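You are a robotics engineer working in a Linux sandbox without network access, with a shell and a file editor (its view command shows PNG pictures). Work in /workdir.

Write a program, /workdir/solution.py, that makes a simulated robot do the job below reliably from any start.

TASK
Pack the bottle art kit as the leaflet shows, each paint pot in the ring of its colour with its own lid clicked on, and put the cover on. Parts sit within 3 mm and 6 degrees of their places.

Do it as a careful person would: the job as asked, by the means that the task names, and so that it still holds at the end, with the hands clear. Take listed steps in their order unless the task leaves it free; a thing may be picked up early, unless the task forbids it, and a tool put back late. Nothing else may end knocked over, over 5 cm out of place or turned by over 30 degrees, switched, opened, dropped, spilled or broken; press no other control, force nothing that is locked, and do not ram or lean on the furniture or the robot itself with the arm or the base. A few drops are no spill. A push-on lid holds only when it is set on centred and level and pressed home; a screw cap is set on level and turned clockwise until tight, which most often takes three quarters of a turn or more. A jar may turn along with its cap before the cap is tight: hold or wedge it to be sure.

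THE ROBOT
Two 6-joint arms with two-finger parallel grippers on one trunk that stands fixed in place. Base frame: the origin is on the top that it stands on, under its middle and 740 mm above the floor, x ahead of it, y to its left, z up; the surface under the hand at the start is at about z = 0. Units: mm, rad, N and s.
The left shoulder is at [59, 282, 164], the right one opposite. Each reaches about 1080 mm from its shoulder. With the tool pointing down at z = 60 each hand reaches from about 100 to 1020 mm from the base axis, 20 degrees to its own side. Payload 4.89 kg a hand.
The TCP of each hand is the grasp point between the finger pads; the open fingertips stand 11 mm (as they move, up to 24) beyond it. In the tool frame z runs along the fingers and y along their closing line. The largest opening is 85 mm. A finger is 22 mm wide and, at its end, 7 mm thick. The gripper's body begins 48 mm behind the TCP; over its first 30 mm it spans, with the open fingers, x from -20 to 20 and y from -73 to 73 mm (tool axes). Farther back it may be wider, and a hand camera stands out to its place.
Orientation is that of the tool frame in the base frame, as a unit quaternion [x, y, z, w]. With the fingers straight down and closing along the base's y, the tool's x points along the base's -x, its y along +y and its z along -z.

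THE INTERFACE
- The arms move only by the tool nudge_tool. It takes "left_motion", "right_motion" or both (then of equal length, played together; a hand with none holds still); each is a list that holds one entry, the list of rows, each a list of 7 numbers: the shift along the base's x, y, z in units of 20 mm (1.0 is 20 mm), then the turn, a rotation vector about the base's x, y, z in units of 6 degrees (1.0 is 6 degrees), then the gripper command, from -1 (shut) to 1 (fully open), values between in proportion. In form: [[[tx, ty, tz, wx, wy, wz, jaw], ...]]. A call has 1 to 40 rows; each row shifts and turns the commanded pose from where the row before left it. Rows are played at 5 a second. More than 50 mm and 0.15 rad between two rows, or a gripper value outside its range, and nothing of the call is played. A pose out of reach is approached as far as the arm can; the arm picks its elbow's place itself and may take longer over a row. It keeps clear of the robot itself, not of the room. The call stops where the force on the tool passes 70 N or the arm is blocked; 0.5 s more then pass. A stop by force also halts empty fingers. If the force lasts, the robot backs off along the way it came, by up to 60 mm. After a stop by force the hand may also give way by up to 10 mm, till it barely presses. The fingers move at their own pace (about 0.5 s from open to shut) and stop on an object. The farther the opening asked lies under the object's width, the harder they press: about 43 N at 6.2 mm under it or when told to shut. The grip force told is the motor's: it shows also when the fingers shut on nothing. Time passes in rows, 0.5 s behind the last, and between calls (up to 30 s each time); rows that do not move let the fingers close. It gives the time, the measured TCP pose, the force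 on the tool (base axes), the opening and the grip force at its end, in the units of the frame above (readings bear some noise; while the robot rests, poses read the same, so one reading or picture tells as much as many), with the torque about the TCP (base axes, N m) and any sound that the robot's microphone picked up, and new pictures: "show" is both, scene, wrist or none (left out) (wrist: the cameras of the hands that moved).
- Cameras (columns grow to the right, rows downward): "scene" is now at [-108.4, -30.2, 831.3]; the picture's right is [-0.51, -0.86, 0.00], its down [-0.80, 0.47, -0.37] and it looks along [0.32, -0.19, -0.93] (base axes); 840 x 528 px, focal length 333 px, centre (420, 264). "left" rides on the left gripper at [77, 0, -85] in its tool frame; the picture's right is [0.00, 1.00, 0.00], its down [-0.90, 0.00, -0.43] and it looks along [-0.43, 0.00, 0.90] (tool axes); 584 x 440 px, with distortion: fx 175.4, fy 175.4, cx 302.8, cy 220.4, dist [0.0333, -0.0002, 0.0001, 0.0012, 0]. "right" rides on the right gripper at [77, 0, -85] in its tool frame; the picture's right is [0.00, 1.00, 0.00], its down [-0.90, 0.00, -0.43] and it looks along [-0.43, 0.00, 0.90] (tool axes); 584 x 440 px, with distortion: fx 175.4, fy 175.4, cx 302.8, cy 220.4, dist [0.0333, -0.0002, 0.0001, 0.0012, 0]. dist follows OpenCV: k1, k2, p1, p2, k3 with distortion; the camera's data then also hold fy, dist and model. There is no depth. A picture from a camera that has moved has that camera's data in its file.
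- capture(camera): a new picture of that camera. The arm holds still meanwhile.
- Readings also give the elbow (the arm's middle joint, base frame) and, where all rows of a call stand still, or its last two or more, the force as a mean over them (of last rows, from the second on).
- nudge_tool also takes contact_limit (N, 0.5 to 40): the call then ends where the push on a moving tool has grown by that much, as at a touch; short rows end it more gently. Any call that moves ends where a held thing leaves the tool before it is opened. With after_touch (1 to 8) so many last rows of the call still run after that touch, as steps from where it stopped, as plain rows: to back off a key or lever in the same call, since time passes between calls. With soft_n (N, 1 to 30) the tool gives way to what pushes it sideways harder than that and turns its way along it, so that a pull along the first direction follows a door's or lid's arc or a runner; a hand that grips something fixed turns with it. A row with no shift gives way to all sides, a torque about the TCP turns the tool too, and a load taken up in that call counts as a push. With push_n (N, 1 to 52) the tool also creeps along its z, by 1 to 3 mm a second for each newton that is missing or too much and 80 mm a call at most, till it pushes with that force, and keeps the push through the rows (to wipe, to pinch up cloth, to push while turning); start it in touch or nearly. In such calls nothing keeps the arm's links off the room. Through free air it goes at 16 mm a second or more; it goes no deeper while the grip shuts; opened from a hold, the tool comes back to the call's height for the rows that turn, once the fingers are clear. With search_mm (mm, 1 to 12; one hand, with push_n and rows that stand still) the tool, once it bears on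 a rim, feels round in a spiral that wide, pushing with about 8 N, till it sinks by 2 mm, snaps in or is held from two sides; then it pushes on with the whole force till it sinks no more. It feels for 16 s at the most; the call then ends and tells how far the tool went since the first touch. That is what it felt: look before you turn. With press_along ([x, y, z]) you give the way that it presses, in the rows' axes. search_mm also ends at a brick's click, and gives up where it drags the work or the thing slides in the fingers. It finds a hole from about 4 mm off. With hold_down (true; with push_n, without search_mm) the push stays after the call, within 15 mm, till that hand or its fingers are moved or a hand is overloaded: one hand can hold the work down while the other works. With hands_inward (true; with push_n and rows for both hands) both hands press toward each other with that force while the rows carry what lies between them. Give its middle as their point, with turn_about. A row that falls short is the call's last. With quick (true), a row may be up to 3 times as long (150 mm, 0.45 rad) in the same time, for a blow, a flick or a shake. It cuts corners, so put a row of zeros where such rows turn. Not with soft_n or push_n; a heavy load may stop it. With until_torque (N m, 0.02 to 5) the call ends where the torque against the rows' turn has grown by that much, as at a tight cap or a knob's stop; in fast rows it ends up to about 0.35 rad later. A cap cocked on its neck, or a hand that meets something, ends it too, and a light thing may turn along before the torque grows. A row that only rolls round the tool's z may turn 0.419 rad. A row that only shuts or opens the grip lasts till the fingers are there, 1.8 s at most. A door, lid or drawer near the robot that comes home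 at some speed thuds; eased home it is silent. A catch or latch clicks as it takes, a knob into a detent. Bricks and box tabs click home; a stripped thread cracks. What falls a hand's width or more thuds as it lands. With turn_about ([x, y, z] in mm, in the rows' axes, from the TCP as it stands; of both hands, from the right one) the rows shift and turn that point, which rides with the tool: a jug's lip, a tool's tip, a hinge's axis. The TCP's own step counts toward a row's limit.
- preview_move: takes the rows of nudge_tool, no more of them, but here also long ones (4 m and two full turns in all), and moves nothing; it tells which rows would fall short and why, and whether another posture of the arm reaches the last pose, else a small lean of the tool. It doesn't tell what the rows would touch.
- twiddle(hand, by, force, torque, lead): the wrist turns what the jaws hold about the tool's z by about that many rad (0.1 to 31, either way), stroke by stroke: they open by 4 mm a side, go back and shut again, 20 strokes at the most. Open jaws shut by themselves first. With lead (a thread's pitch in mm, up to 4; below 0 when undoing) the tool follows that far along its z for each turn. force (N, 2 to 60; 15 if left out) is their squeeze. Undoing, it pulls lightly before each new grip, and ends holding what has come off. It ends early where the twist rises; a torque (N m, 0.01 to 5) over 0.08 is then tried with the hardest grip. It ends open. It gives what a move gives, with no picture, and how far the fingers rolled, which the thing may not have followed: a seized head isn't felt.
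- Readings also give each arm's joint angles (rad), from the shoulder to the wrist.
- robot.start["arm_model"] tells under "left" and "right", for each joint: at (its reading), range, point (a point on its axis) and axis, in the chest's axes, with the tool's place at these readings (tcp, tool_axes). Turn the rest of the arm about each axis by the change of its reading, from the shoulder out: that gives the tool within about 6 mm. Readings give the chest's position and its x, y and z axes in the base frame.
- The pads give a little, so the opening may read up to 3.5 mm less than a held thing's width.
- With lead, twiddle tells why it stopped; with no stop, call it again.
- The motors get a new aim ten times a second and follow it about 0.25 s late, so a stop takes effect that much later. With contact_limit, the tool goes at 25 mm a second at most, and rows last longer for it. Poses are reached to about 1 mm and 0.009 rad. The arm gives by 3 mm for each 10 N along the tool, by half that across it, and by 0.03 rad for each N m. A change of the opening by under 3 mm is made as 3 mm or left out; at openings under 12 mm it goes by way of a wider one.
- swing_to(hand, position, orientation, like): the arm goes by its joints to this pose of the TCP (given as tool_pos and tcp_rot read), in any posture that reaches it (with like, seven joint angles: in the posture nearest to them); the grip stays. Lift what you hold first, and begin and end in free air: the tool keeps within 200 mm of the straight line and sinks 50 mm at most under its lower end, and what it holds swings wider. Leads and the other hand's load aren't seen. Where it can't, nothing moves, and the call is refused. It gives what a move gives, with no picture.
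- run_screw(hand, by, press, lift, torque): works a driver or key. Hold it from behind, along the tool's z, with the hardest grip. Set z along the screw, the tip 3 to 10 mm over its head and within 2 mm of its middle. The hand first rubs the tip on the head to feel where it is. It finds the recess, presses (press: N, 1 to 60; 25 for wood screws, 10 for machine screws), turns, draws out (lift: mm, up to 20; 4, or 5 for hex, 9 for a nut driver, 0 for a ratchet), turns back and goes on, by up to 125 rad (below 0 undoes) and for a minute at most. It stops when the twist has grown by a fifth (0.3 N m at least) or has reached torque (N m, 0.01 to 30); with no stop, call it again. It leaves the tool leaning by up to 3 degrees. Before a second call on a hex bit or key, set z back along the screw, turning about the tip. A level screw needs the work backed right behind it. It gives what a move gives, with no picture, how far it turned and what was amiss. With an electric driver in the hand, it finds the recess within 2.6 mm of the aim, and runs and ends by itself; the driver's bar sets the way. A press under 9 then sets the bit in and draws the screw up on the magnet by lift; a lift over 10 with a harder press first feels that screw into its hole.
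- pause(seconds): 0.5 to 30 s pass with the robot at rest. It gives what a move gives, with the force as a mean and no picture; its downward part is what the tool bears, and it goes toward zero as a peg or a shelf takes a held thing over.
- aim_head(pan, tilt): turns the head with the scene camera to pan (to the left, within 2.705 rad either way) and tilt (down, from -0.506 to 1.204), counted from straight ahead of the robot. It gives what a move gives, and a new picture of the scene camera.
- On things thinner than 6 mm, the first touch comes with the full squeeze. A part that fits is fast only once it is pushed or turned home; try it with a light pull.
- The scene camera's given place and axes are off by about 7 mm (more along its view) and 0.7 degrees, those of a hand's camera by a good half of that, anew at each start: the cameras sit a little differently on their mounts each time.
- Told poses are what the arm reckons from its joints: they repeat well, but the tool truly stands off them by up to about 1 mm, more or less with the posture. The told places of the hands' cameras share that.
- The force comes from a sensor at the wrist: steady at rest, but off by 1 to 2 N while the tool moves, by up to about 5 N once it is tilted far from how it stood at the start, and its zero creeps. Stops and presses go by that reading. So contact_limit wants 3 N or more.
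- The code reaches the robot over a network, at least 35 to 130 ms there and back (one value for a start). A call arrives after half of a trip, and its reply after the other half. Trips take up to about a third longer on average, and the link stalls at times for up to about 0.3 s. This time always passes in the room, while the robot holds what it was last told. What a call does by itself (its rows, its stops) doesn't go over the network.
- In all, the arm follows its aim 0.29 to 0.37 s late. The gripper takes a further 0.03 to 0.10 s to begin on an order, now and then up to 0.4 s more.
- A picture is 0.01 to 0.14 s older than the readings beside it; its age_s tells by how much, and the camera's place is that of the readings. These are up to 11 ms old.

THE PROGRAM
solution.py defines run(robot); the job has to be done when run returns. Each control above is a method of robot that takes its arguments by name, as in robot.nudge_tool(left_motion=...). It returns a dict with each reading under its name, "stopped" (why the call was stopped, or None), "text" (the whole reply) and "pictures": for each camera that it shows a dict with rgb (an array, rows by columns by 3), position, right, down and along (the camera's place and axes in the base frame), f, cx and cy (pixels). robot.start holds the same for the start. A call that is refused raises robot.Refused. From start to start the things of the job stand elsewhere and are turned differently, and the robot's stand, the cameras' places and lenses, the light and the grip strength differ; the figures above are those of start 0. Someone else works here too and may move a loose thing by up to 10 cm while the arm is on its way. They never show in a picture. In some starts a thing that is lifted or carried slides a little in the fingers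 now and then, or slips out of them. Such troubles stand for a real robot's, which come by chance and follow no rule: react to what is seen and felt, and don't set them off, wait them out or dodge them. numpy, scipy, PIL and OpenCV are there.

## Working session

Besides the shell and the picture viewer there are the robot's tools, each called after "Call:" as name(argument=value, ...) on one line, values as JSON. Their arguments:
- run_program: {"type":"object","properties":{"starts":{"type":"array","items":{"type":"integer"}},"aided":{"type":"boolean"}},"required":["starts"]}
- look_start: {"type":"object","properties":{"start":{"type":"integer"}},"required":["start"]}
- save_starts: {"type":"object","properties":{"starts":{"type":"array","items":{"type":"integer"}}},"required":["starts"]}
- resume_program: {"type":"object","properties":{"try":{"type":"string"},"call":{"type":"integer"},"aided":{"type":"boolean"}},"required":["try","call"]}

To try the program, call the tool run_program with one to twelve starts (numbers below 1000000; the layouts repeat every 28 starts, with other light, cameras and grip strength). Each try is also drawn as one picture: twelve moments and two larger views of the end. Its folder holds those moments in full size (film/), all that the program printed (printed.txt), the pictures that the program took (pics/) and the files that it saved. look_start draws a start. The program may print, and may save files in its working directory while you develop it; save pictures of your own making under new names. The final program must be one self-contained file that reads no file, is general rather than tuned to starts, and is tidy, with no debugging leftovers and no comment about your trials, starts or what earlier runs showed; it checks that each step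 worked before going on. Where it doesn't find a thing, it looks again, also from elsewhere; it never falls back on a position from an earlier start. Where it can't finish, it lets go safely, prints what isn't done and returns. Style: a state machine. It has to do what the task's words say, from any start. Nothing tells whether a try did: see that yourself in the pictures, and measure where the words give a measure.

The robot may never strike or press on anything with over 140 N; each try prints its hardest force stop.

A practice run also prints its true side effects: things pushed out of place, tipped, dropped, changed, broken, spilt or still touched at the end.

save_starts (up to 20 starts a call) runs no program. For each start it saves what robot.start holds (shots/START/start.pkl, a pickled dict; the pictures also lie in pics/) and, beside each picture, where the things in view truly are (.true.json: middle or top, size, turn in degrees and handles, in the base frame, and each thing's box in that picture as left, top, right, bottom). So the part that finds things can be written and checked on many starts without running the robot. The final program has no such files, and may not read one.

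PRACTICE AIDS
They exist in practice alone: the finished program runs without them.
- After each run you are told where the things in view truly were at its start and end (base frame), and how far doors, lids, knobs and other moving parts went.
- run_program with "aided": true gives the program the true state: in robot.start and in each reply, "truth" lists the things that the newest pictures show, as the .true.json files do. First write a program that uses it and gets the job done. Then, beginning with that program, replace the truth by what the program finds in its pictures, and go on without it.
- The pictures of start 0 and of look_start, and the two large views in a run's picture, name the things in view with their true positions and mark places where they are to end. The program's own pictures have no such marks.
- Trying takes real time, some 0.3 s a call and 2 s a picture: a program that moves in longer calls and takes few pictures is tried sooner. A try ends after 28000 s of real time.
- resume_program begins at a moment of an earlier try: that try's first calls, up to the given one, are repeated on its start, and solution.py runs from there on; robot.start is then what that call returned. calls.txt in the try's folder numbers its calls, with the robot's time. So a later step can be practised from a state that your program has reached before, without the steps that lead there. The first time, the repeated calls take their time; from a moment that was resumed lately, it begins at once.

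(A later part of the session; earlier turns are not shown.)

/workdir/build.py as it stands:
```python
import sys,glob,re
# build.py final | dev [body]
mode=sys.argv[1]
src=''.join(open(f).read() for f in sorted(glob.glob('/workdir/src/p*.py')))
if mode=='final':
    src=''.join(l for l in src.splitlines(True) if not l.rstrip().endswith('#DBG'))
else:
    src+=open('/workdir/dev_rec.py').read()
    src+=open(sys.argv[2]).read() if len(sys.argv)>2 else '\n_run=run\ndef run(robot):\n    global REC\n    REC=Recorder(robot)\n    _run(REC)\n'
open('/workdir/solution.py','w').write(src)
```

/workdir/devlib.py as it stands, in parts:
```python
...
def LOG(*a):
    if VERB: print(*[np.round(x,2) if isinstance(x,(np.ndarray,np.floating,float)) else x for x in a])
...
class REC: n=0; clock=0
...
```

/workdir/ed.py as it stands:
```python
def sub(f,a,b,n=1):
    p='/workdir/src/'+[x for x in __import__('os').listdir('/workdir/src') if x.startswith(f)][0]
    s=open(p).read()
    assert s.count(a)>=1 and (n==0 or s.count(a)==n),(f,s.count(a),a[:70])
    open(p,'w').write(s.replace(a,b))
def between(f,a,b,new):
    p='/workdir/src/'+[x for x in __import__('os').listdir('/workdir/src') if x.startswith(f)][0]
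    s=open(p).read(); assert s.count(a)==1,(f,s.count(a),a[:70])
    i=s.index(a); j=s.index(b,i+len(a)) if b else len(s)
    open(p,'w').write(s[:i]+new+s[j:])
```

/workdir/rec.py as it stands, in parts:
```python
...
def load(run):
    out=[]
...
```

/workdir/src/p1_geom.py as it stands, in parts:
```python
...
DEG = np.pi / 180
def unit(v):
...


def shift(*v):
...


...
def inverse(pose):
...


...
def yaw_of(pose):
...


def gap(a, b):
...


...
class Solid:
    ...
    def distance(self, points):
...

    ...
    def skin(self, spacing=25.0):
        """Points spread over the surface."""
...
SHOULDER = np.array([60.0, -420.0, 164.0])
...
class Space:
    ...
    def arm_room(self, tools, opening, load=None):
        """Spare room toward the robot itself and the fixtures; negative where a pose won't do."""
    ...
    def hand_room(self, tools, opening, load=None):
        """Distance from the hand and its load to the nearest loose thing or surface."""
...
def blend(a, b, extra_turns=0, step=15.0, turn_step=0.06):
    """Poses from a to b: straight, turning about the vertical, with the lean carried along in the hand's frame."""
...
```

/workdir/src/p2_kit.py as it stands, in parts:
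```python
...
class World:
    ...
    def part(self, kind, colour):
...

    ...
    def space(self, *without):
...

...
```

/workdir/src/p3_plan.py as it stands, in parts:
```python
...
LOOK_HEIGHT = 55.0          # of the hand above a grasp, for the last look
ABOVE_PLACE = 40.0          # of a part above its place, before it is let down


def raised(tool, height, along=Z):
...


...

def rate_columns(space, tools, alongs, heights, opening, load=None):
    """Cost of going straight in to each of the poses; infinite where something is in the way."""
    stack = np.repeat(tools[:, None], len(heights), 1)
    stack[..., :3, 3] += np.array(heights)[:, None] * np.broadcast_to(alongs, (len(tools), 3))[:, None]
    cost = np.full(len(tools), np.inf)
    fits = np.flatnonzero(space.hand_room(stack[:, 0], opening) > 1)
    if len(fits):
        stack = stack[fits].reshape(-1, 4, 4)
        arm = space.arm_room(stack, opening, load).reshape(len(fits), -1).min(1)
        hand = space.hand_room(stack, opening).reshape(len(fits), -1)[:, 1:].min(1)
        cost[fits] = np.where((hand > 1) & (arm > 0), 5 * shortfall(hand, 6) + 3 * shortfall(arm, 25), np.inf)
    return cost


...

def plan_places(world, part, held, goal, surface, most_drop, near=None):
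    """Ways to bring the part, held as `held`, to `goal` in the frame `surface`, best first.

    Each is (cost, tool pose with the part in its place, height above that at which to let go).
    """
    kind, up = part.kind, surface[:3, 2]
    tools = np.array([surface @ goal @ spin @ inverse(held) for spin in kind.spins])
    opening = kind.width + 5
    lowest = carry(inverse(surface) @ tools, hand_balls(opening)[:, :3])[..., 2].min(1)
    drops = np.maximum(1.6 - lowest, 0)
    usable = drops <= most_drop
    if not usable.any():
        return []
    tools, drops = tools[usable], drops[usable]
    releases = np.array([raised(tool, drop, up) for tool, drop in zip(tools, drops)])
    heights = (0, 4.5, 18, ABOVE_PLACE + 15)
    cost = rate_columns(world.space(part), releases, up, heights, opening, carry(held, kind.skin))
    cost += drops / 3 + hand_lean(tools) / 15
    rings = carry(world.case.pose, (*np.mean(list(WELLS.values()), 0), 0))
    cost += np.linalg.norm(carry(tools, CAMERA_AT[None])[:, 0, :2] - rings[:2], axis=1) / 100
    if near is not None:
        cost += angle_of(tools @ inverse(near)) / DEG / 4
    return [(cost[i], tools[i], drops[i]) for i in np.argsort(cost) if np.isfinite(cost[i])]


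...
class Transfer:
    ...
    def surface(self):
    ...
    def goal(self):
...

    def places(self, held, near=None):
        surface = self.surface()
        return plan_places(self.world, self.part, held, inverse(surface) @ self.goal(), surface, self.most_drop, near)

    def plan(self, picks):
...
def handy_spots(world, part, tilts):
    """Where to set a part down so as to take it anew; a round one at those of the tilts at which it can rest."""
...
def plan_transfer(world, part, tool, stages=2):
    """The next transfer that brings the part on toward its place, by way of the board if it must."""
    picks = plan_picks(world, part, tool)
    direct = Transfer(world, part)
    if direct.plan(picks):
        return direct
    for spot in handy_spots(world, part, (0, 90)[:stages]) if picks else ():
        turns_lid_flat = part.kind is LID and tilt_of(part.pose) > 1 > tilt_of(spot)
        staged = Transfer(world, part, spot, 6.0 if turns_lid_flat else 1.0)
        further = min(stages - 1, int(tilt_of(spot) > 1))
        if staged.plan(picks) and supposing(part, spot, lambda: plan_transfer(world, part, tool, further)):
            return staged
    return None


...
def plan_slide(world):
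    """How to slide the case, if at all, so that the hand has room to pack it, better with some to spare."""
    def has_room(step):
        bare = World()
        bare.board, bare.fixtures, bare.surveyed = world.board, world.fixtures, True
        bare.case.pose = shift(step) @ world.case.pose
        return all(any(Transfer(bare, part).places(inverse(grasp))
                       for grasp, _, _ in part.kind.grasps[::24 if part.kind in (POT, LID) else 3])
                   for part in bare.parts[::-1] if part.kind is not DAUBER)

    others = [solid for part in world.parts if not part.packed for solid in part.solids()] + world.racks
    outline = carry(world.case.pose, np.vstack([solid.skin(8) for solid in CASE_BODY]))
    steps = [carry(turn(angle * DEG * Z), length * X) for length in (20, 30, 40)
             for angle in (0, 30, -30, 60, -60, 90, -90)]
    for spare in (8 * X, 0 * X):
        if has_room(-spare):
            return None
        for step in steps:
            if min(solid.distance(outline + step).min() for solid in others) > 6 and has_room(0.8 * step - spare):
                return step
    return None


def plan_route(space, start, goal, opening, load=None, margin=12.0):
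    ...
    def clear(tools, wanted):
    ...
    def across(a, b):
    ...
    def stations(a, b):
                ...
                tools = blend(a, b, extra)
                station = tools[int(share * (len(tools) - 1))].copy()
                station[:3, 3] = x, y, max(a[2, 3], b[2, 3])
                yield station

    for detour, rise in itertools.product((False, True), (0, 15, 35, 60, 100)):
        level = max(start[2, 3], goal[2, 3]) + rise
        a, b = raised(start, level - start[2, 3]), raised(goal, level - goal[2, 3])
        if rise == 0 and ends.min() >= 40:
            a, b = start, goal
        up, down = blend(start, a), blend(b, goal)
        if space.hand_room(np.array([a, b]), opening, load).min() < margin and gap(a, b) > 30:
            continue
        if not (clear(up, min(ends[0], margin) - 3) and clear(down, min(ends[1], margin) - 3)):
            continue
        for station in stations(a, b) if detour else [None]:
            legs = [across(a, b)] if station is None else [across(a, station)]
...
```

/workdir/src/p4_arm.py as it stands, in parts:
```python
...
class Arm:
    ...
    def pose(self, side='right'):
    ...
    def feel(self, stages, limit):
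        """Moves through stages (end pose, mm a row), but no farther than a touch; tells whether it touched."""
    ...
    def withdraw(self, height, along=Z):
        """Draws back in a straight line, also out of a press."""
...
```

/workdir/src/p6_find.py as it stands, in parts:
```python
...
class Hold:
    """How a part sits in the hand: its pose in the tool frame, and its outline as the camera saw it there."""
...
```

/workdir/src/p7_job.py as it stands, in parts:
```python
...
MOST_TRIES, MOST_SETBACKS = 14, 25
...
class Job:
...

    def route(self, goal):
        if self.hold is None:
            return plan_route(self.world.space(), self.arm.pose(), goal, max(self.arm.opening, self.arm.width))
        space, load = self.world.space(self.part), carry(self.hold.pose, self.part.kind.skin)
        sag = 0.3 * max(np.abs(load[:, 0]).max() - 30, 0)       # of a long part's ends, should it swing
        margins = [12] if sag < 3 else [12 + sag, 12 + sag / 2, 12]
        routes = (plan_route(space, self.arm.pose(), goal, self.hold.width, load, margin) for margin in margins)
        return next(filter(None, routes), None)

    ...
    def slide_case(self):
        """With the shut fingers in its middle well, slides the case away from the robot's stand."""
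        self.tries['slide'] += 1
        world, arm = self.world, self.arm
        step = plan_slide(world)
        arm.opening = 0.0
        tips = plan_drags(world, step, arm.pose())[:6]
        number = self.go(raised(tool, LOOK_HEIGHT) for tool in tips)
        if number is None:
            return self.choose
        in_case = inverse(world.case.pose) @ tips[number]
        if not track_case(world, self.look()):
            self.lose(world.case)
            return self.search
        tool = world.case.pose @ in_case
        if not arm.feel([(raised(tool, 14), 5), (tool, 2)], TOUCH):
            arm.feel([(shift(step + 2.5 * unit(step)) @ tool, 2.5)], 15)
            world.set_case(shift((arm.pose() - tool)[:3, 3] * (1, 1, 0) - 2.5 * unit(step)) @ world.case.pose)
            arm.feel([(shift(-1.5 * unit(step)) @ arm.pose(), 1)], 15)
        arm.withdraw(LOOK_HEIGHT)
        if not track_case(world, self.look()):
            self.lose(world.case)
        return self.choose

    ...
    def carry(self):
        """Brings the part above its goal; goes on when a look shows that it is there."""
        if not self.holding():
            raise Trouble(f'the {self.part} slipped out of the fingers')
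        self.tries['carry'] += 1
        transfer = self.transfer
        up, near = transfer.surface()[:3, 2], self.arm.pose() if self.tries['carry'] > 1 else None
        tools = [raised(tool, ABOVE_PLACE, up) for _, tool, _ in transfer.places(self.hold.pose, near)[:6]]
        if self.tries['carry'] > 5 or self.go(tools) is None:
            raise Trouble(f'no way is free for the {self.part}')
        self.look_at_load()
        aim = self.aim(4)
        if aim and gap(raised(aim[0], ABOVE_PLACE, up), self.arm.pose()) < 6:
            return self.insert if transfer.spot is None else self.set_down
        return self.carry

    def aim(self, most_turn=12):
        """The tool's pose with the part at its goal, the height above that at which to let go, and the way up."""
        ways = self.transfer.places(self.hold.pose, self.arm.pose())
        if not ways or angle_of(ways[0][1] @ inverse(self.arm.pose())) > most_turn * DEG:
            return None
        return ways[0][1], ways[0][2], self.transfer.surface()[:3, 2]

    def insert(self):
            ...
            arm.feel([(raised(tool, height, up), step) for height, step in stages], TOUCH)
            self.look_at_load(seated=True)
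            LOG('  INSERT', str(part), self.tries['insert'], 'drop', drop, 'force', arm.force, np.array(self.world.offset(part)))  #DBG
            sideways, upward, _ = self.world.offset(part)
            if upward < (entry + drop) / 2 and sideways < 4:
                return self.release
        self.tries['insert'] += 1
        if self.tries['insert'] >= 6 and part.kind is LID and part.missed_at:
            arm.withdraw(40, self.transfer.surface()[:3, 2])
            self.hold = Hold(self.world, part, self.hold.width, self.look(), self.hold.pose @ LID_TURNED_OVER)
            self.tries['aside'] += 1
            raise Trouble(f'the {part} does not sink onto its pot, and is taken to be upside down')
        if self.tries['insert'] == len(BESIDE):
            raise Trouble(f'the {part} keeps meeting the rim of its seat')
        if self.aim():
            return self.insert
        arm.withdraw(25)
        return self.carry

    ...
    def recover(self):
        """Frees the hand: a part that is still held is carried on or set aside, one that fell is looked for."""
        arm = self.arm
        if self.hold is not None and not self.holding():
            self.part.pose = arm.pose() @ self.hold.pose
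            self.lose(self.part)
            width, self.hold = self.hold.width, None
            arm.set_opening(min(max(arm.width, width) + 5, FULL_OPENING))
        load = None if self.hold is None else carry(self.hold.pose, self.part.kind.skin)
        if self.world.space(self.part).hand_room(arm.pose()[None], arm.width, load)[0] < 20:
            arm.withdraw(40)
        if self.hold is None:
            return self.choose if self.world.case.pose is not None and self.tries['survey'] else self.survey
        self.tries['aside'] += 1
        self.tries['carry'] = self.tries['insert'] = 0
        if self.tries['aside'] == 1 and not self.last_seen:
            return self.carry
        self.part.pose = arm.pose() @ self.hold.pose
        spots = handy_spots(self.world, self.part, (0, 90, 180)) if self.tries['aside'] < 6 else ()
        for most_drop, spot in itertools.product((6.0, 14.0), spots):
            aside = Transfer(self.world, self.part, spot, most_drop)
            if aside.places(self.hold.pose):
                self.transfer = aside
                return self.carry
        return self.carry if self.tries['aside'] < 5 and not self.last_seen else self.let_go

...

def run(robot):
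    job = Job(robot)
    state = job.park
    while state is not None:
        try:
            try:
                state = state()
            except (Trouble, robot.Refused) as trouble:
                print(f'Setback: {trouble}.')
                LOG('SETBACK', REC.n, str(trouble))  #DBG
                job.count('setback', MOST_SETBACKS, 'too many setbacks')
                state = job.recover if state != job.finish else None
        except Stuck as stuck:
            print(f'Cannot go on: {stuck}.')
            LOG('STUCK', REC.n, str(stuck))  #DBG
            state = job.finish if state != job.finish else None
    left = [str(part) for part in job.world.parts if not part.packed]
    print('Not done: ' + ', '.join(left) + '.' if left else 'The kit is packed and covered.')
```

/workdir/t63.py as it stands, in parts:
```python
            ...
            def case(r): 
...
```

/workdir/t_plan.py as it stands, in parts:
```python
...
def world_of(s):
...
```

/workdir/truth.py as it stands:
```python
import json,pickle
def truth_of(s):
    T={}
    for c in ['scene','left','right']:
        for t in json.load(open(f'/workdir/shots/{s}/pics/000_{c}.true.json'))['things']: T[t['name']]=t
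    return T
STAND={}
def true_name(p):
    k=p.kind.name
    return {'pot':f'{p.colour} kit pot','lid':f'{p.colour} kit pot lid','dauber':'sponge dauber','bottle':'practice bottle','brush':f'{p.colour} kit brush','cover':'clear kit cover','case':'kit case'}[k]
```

```bash
cd /workdir && cp -r src src_v4 && cat > e.py <<'EOF'
from ed import *
# route: the margin holds at the stations too, and more levels are tried
between('p3','''    def across(a, b):''','''    def stations(a, b):''','''    def across(a, b, wanted):
        return next(((b, extra) for extra in (0, 1, -1) if clear(blend(a, b, extra), wanted)), None)

''')
between('p3','''    for detour, rise in itertools.product((False, True), (0, 15, 35, 60, 100)):''','''    return None
''' if False else '''            if all(leg is not None for leg in legs):''','''    low, high = sorted((start[2, 3], goal[2, 3]))
    levels = sorted({max(end + rise, high) for end in (low, high) for rise in (0, 15, 35, 60, 100)})
    for detour, level in itertools.product((False, True), levels):
        a, b = raised(start, level - start[2, 3]), raised(goal, level - goal[2, 3])
        if level == high and ends.min() >= 40:
            a, b = start, goal
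        room = space.hand_room(np.array([a, b]), opening, load).min()
        if room < margin and gap(a, b) > 30:
            continue
        if not (clear(blend(start, a), min(ends[0], margin) - 3) and clear(blend(b, goal), min(ends[1], margin) - 3)):
            continue
        wanted = min(margin, room - 1)
        for station in stations(a, b) if detour else [None]:
            legs = [across(a, b if station is None else station, wanted)]
            if station is not None and legs[0] is not None:
                legs.append(across(station, b, wanted))
''')
EOF
cat ed.py; python3 e.py; sed -n '/^def plan_route/,$p' src/p3_plan.py
```

```text
def sub(f,a,b,n=1):
    p='/workdir/src/'+[x for x in __import__('os').listdir('/workdir/src') if x.startswith(f)][0]
    s=open(p).read()
    assert s.count(a)>=1 and (n==0 or s.count(a)==n),(f,s.count(a),a[:70])
    open(p,'w').write(s.replace(a,b))
def between(f,a,b,new):
    p='/workdir/src/'+[x for x in __import__('os').listdir('/workdir/src') if x.startswith(f)][0]
    s=open(p).read(); assert s.count(a)==1,(f,s.count(a),a[:70])
    i=s.index(a); j=s.index(b,i+len(a)) if b else len(s)
    open(p,'w').write(s[:i]+new+s[j:])
def plan_route(space, start, goal, opening, load=None, margin=12.0):
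    """Legs (end pose, extra turns) from start to goal, as low and direct as the room allows, or None."""
    ends = space.hand_room(np.array([start, goal]), opening, load)
    slack = min(space.arm_room(np.array([start, goal]), opening, load).min(), 0) - 0.5

    def clear(tools, wanted):
        return (space.arm_room(tools, opening, load).min() >= slack
                and space.hand_room(tools, opening, load).min() >= wanted
                and np.abs(np.diff(joints_for(tools), axis=0)).max() < 0.4)

    def across(a, b, wanted):
        return next(((b, extra) for extra in (0, 1, -1) if clear(blend(a, b, extra), wanted)), None)

    def stations(a, b):
        for (x, y), share in itertools.product(((330, -150), (260, 60), (400, -330), (380, 120), (300, -560)),
                                               (0.5, 0.0, 1.0)):
            for extra in (0, 1, -1):
                tools = blend(a, b, extra)
                station = tools[int(share * (len(tools) - 1))].copy()
                station[:3, 3] = x, y, max(a[2, 3], b[2, 3])
                yield station

    low, high = sorted((start[2, 3], goal[2, 3]))
    levels = sorted({max(end + rise, high) for end in (low, high) for rise in (0, 15, 35, 60, 100)})
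    for detour, level in itertools.product((False, True), levels):
        a, b = raised(start, level - start[2, 3]), raised(goal, level - goal[2, 3])
        if level == high and ends.min() >= 40:
            a, b = start, goal
        room = space.hand_room(np.array([a, b]), opening, load).min()
        if room < margin and gap(a, b) > 30:
            continue
        if not (clear(blend(start, a), min(ends[0], margin) - 3) and clear(blend(b, goal), min(ends[1], margin) - 3)):
            continue
        wanted = min(margin, room - 1)
        for station in stations(a, b) if detour else [None]:
            legs = [across(a, b if station is None else station, wanted)]
            if station is not None and legs[0] is not None:
                legs.append(across(station, b, wanted))
            if all(leg is not None for leg in legs):
                return [(a, 0)] + legs + [(goal, 0)]
    return None
```

```bash
cd /workdir && cat > e.py <<'EOF'
from ed import *
sub('p3','''    low, high = sorted((start[2, 3], goal[2, 3]))
    levels = sorted({max(end + rise, high) for end in (low, high) for rise in (0, 15, 35, 60, 100)})
    for detour, level in itertools.product((False, True), levels):
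        a, b''','''    for detour, rise in itertools.product((False, True), (0, 15, 35, 60, 100, 25, 8)):
        level = max(start[2, 3], goal[2, 3]) + rise
        a, b''')
sub('p3','if level == high and ends.min()','if rise == 0 and ends.min()')
# slack for a part that is already in the hand
sub('p3','''def rate_columns(space, tools, alongs, heights, opening, load=None):
    """Cost of going straight in to each of the poses; infinite where something is in the way."""''',
'''def rate_columns(space, tools, alongs, heights, opening, load=None, slack=0.0):
    """Cost of going straight in to each of the poses; infinite where something is in the way."""''')
sub('p3','arm = space.arm_room(stack, opening, load).reshape(len(fits), -1).min(1)','arm = space.arm_room(stack, opening, load).reshape(len(fits), -1).min(1) + slack')
sub('p3','''def plan_places(world, part, held, goal, surface, most_drop, near=None):
    """Ways to bring the part, held as `held`, to `goal` in the frame `surface`, best first.

    Each is (cost, tool pose with the part in its place, height above that at which to let go).
    """''','''def plan_places(world, part, held, goal, surface, most_drop, near=None):
    """Ways to bring the part, held as `held`, to `goal` in the frame `surface`, best first.

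    Each is (cost, tool pose with the part in its place, height above that at which to let go).
    A hand that is already there, at `near`, keeps its turn if it can, and may use up some of the arm's spare room.
    """''')
sub('p3','''    heights = (0, 4.5, 18, ABOVE_PLACE + 15)
    cost = rate_columns(world.space(part), releases, up, heights, opening, carry(held, kind.skin))''',
'''    heights, slack = (0, 4.5, 18, ABOVE_PLACE + 15), 0 if near is None else 3.5
    cost = rate_columns(world.space(part), releases, up, heights, opening, carry(held, kind.skin), slack)''')
# staging ends
sub('p3','''    for spot in handy_spots(world, part, (0, 90)[:stages]) if picks else ():''','''    for spot in handy_spots(world, part, (0, 90)[:stages]) if picks and stages else ():''')
# slide: spare room toward the stand and toward the shoulder
sub('p3','''    for spare in (8 * X, 0 * X):
        if has_room(-spare):
            return None
        for step in steps:
            if min(solid.distance(outline + step).min() for solid in others) > 6 and has_room(0.8 * step - spare):
                return step
    return None''','''    steps = [step for step in steps if min(solid.distance(outline + step).min() for solid in others) > 6]
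    inward = (-X, unit((SHOULDER - world.case.pose[:3, 3]) * (1, 1, 0)))
    for spare, step in itertools.product((14, 7, 0), [0 * X] + steps):
        if all(has_room(0.8 * step + spare * way) for way in inward):
            return step if step.any() else None
    return None''')
sub('p7','''            arm.feel([(shift(step + 2.5 * unit(step)) @ tool, 2.5)], 15)
''','''            lifted = raised(tool, 2.5)      # so that the fingers' friction does not hold the case down
            arm.feel([(shift(14 * unit(step)) @ lifted, 2), (shift(step + 2.5 * unit(step)) @ lifted, 2.5)], 20)
''')
sub('p7','''        space, load = self.world.space(self.part), carry(self.hold.pose, self.part.kind.skin)
        sag = 0.3 * max(np.abs(load[:, 0]).max() - 30, 0)       # of a long part's ends, should it swing
        margins = [12] if sag < 3 else [12 + sag, 12 + sag / 2, 12]
''','''        space, load = self.world.space(self.part), self.load()
        sag = 0.3 * max(np.abs(load[:, 0]).max() - 30, 0)       # of a long part's ends, should it swing
        margins = [12, 8] if sag < 3 else [12 + sag, 12 + sag / 2, 12, 8]
''')
sub('p7','''    def route(self, goal):''','''    def load(self):
        """The held part as points in the tool's frame, or None."""
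        if self.hold is not None:
            return carry(self.hold.pose, np.vstack([solid.skin(14) for solid in self.part.kind.solids]))

    def back_off(self, height, along=Z):
        """Draws the hand back by that much, or as far as the arm and its load have room."""
        tools = np.array([raised(self.arm.pose(), share * height, along) for share in np.linspace(0, 1, 9)])
        room = self.world.space(self.part).arm_room(tools, self.arm.width, self.load())
        reach = np.cumprod(room[1:] > min(room[0], 0) - 2).sum()
        self.arm.withdraw(height * reach / 8, along)

    def route(self, goal):''')
sub('p7','''            arm.withdraw(40, self.transfer.surface()[:3, 2])
            self.hold = Hold(''','''            self.back_off(40, self.transfer.surface()[:3, 2])
            self.hold = Hold(''')
sub('p7','''        arm.withdraw(25)
        return self.carry''','''        self.back_off(25)
        return self.carry''')
sub('p7','''        load = None if self.hold is None else carry(self.hold.pose, self.part.kind.skin)
        if self.world.space(self.part).hand_room(arm.pose()[None], arm.width, load)[0] < 20:
            arm.withdraw(40)
''','''        if self.world.space(self.part).hand_room(arm.pose()[None], arm.width, self.load())[0] < 20:
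            self.back_off(40)
''')
EOF
python3 e.py && cat > t64.py <<'EOF'
from t_plan import *
for s in range(28):
    t0=time.time(); w=world_of(s); d=plan_slide(w)
    print(s,w.case.pose[:3,3],round(yaw_of(w.case.pose)/DEG),None if d is None else d.round(),f'{time.time()-t0:.1f}s',flush=True)
EOF
python3 t64.py; nproc
```

```text
0 [ 230. -128.   30.] -1 None 0.7s
1 [154.58 -31.    28.98] -89 [30.  0.  0.] 0.9s
2 [ 262. -128.   30.] -90 None 0.7s
3 [217. -45.  30.] -8 None 0.7s
4 [ 262. -178.   30.] -90 None 0.7s
5 [262. -78.  30.] -90 None 0.7s
6 [ 126.72 -168.     27.99] -2 None 0.7s
7 [ 181. -153.   30.] -180 None 0.7s
8 [262.  22.  30.] -90 None 0.7s
9 [262. -78.  30.] -90 None 0.7s
10 [ 225. -113.   30.] 173 None 0.7s
11 [ 153.72 -140.     28.99] -177 None 0.8s
12 [ 262. -178.   30.] -90 None 0.7s
13 [262. -78.  30.] -90 None 0.7s
14 [ 166. -158.   30.] 88 None 1.4s
15 [262. -78.  30.] -90 None 0.7s
16 [262. -78.  30.] -90 None 0.7s
17 [ 211. -107.   30.] -90 None 0.7s
18 [ 218. -169.   30.] 180 None 0.7s
19 [ 207. -123.   30.] 177 None 0.7s
20 [ 204. -114.   30.] 90 None 0.8s
21 [262. -78.  30.] -90 None 0.7s
22 [ 159.72 -211.     29.99] 7 [ 0. 20.  0.] 2.1s
23 [ 166.72 -201.     29.99] -8 None 1.0s
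24 [ 262. -178.   30.] -90 None 0.7s
25 [262. -78.  30.] -90 None 0.7s
26 [ 190. -164.   30.] -1 None 0.7s
27 [262. -78.  30.] -90 None 0.7s
2
```

```bash
cd /workdir && cat > e.py <<'EOF'
from ed import *
sub('p3','''def plan_places(world, part, held, goal, surface, most_drop, near=None):''','''def plan_places(world, part, held, goal, surface, most_drop, near, slack):''')
sub('p3','''    A hand that is already there, at `near`, keeps its turn if it can, and may use up some of the arm's spare room.
''','''    A hand that is already there, at `near`, keeps its turn if it can.
''')
sub('p3','''    heights, slack = (0, 4.5, 18, ABOVE_PLACE + 15), 0 if near is None else 3.5
''','''    heights = (0, 4.5, 18, ABOVE_PLACE + 15)
''')
sub('p3','''    def places(self, held, near=None):
        surface = self.surface()
        return plan_places(self.world, self.part, held, inverse(surface) @ self.goal(), surface, self.most_drop, near)
''','''    def places(self, held, near=None, slack=0.0):
        goal = inverse(self.surface()) @ self.goal()
        return plan_places(self.world, self.part, held, goal, self.surface(), self.most_drop, near, slack)
''')
sub('p3','''ABOVE_PLACE = 40.0          # of a part above its place, before it is let down
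''','''ABOVE_PLACE = 40.0          # of a part above its place, before it is let down
SLACK = 3.5                 # of the arm's spare room that a transfer may use up once it is under way
''')
sub('p7','transfer.places(self.hold.pose, near)[:6]]','transfer.places(self.hold.pose, near, SLACK)[:6]]')
sub('p7','ways = self.transfer.places(self.hold.pose, self.arm.pose())','ways = self.transfer.places(self.hold.pose, self.arm.pose(), SLACK)')
between('p7','''def run(robot):''','''    left = [str(part)''','''def run(robot):
    job = Job(robot)
    state, setbacks = job.park, 0
    while state is not None:
        try:
            state = state()
        except Exception as trouble:
            LOG('SETBACK', REC.n, str(trouble), '' if isinstance(trouble, (Trouble, Stuck)) else __import__('traceback').format_exc())  #DBG
            setbacks += 1
            gives_up = isinstance(trouble, Stuck) or setbacks > MOST_SETBACKS
            print(f'{"Cannot go on" if gives_up else "Setback"}: {trouble}.')
            state = None if state == job.finish else job.finish if gives_up else job.recover
''')
EOF
python3 e.py && python3 wrap.py; grep -n "plan_places" src/*.py; (python3 t_plan.py 0 > a.txt &  python3 t_plan.py 1 > b.txt; wait); cat a.txt b.txt | sort -n | cut -c1-260
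```

```text
src/p3_plan.py:41:def plan_places(world, part, held, goal, surface, most_drop, near, slack):
src/p3_plan.py:117:        return plan_places(self.world, self.part, held, goal, self.surface(), self.most_drop, near, slack)
0 15s 
1 14s SLIDE [30.  0.  0.]
2 18s clec l0/0 o18 c0/3 [ 373. -406.   45.]->[ 395. -404.   45.] | purb l30/30 o6 c13/4
3 13s 
4 20s yelp l15/15 o18 c5/3
5 15s yell l17/12 o18 c10/2
6 21s clec l0/0 o18 c0/4 [ 370. -369.   45.]->[ 397. -372.   45.] | orab l30/15 o10 c6/2
7 14s 
8 16s 
9 13s 
10 14s blul l18/12 o18 c11/1
11 22s redp l0/0 o18 c8/2 [148.  70.  14.]->[305.  36.  23.] | redp l45/45 o18 c8/5 [305.  36.  23.]->[295.  16.  24.]
12 13s 
13 11s 
14 14s 
15 12s 
16 13s 
17 14s 
18 16s whip l0/0 o18 c8/2 [137. -10.  14.]->[295.  -4.  23.] | whip l60/30 o18 c12/4
19 18s whip l45/45 o18 c9/4 [139. 201.  14.]->[295.  96.  24.] | redp l33/60 o10 c16/6 [135. 136.  14.]->[305.  66.  24.]
20 21s redp l0/0 o18 c8/2 [137.  83.  14.]->[316.  68.  23.] | redp l45/45 o18 c8/5 [316.  68.  23.]->[306.  68.  24.]
21 13s 
22 32s SLIDE [ 0. 20.  0.] | whip l0/0 o18 c8/2 [135.  91.  14.]->[296.  48.  23.] | whip l60/30 o18 c12/4
23 22s yelp l15/11 o18 c5/3 | purb l15/18 o18 c6/3
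24 15s 
25 20s 
26 12s 
27 15s 
```

```bash
cd /workdir && python3 build.py dev && cat > knocks.py <<'EOF'
import pickle,glob,sys,os,numpy as np
# things that moved while far from the fingers
for run in sorted(r for p in sys.argv[1:] for r in glob.glob(f'/workdir/runs/{p}*')):
    last={}; tool=None; out=[]; tools=[]
    with open(run+'/rec.pkl','rb') as f:
        i=-1
        while True:
            try: nm,kw,r=pickle.load(f)
            except EOFError: break
            i+=1
            if 'right_tool_pos' in r: tool=np.array(r['right_tool_pos'])
            tools.append(tool)
            for t in r.get('truth') or []:
                n=t['name']; c=np.array(t['centre'],float)
                if n in last:
                    c0,t0,i0=last[n]
                    d=np.linalg.norm(c-c0); dt=abs(t['tilt']-t0)
                    near=min(min(np.linalg.norm(p-c),np.linalg.norm(p-c0)) for p in tools[i0:i+1])
                    if (d>2.6 or dt>5) and near>(62 if 'cover' in n else 32): out.append(f'{i0}-{i} {n}: d{d:.0f} tilt{t0}->{t["tilt"]} near{near:.0f}')
                last[n]=(c,t['tilt'],i)
    print(os.path.basename(run),' | '.join(out[:12]),flush=True)
EOF
python3 knocks.py 033 034 035
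```

```text
033_start136 104-105 black kit pot: d43 tilt0->0 near90 | 105-106 black kit pot: d12 tilt0->0 near118
033_start138 54-55 yellow kit pot: d4 tilt0->0 near75 | 55-56 yellow kit pot: d6 tilt0->0 near75 | 56-57 yellow kit pot: d65 tilt0->0 near76 | 133-134 blue kit pot: d7 tilt0->5 near59 | 133-134 green kit pot: d3 tilt0->5 near60 | 133-134 green kit pot lid: d4 tilt0->5 near53 | 134-135 blue kit pot: d7 tilt5->0 near59 | 134-135 green kit pot: d3 tilt5->0 near60 | 134-135 green kit pot lid: d4 tilt5->0 near53 | 181-182 blue kit pot: d5 tilt1->4 near37 | 182-183 blue kit pot: d7 tilt4->1 near35 | 182-183 yellow kit pot: d3 tilt5->0 near59
033_start144 146-147 black kit pot: d28 tilt0->0 near75 | 147-148 black kit pot: d24 tilt0->0 near80 | 148-149 black kit pot: d9 tilt0->0 near88
033_start145 
033_start146 
033_start147 39-40 black kit pot: d89 tilt0->0 near199
033_start148 
033_start149 
034_start150 
034_start151 115-116 blue kit pot: d6 tilt4->0 near56 | 115-116 green kit pot lid: d3 tilt4->0 near48 | 117-118 blue kit pot: d6 tilt0->4 near56 | 117-118 green kit pot lid: d3 tilt0->4 near48 | 142-143 blue kit pot: d6 tilt4->0 near55 | 144-145 blue kit pot: d3 tilt0->2 near58 | 147-148 blue kit pot: d3 tilt2->4 near148 | 169-170 blue kit pot: d6 tilt4->0 near56 | 171-172 blue kit pot: d6 tilt0->4 near56 | 171-172 green kit pot lid: d3 tilt0->4 near48 | 174-175 blue kit pot: d6 tilt4->0 near58 | 176-177 blue kit pot: d6 tilt0->4 near56
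034_start152 
034_start153 
034_start154 66-67 kit case: d2 tilt0->6 near75 | 66-67 green kit pot: d6 tilt0->6 near50
034_start155 38-39 green kit pot: d59 tilt0->0 near74
034_start156 
034_start157 
035_start151 39-40 blue kit pot: d52 tilt0->0 near88 | 125-126 blue kit pot: d6 tilt4->0 near56 | 127-128 blue kit pot: d6 tilt0->4 near55 | 127-128 green kit pot: d3 tilt0->4 near55 | 127-128 green kit pot lid: d4 tilt0->4 near48 | 130-131 blue kit pot: d5 tilt4->1 near58 | 132-133 blue kit pot: d6 tilt0->4 near56 | 132-133 yellow kit pot: d3 tilt0->4 near40 | 150-151 blue kit pot: d6 tilt4->1 near37 | 150-151 yellow kit pot: d3 tilt4->0 near63 | 150-151 yellow kit pot lid: d3 tilt4->0 near55 | 154-155 blue kit pot: d5 tilt3->4 near36
035_start152 
035_start157 
035_start158 
035_start159 
035_start160 
035_start161 
035_start162 264-265 red kit pot: d62 tilt0->0 near75 | 265-266 red kit pot: d9 tilt0->0 near88 | 266-267 red kit pot: d11 tilt0->0 near93 | 421-422 sponge dauber: d8 tilt4->46 near110 | 581-582 blue kit pot: d3 tilt4->2 near128 | 581-582 red kit pot: d3 tilt4->2 near128 | 581-582 red kit pot lid: d3 tilt4->2 near123 | 582-583 blue kit pot: d3 tilt2->4 near128 | 582-583 red kit pot: d3 tilt2->4 near128 | 582-583 red kit pot lid: d3 tilt2->4 near123 | 705-706 blue kit pot: d6 tilt4->0 near137 | 705-706 yellow kit pot: d5 tilt4->0 near93
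```

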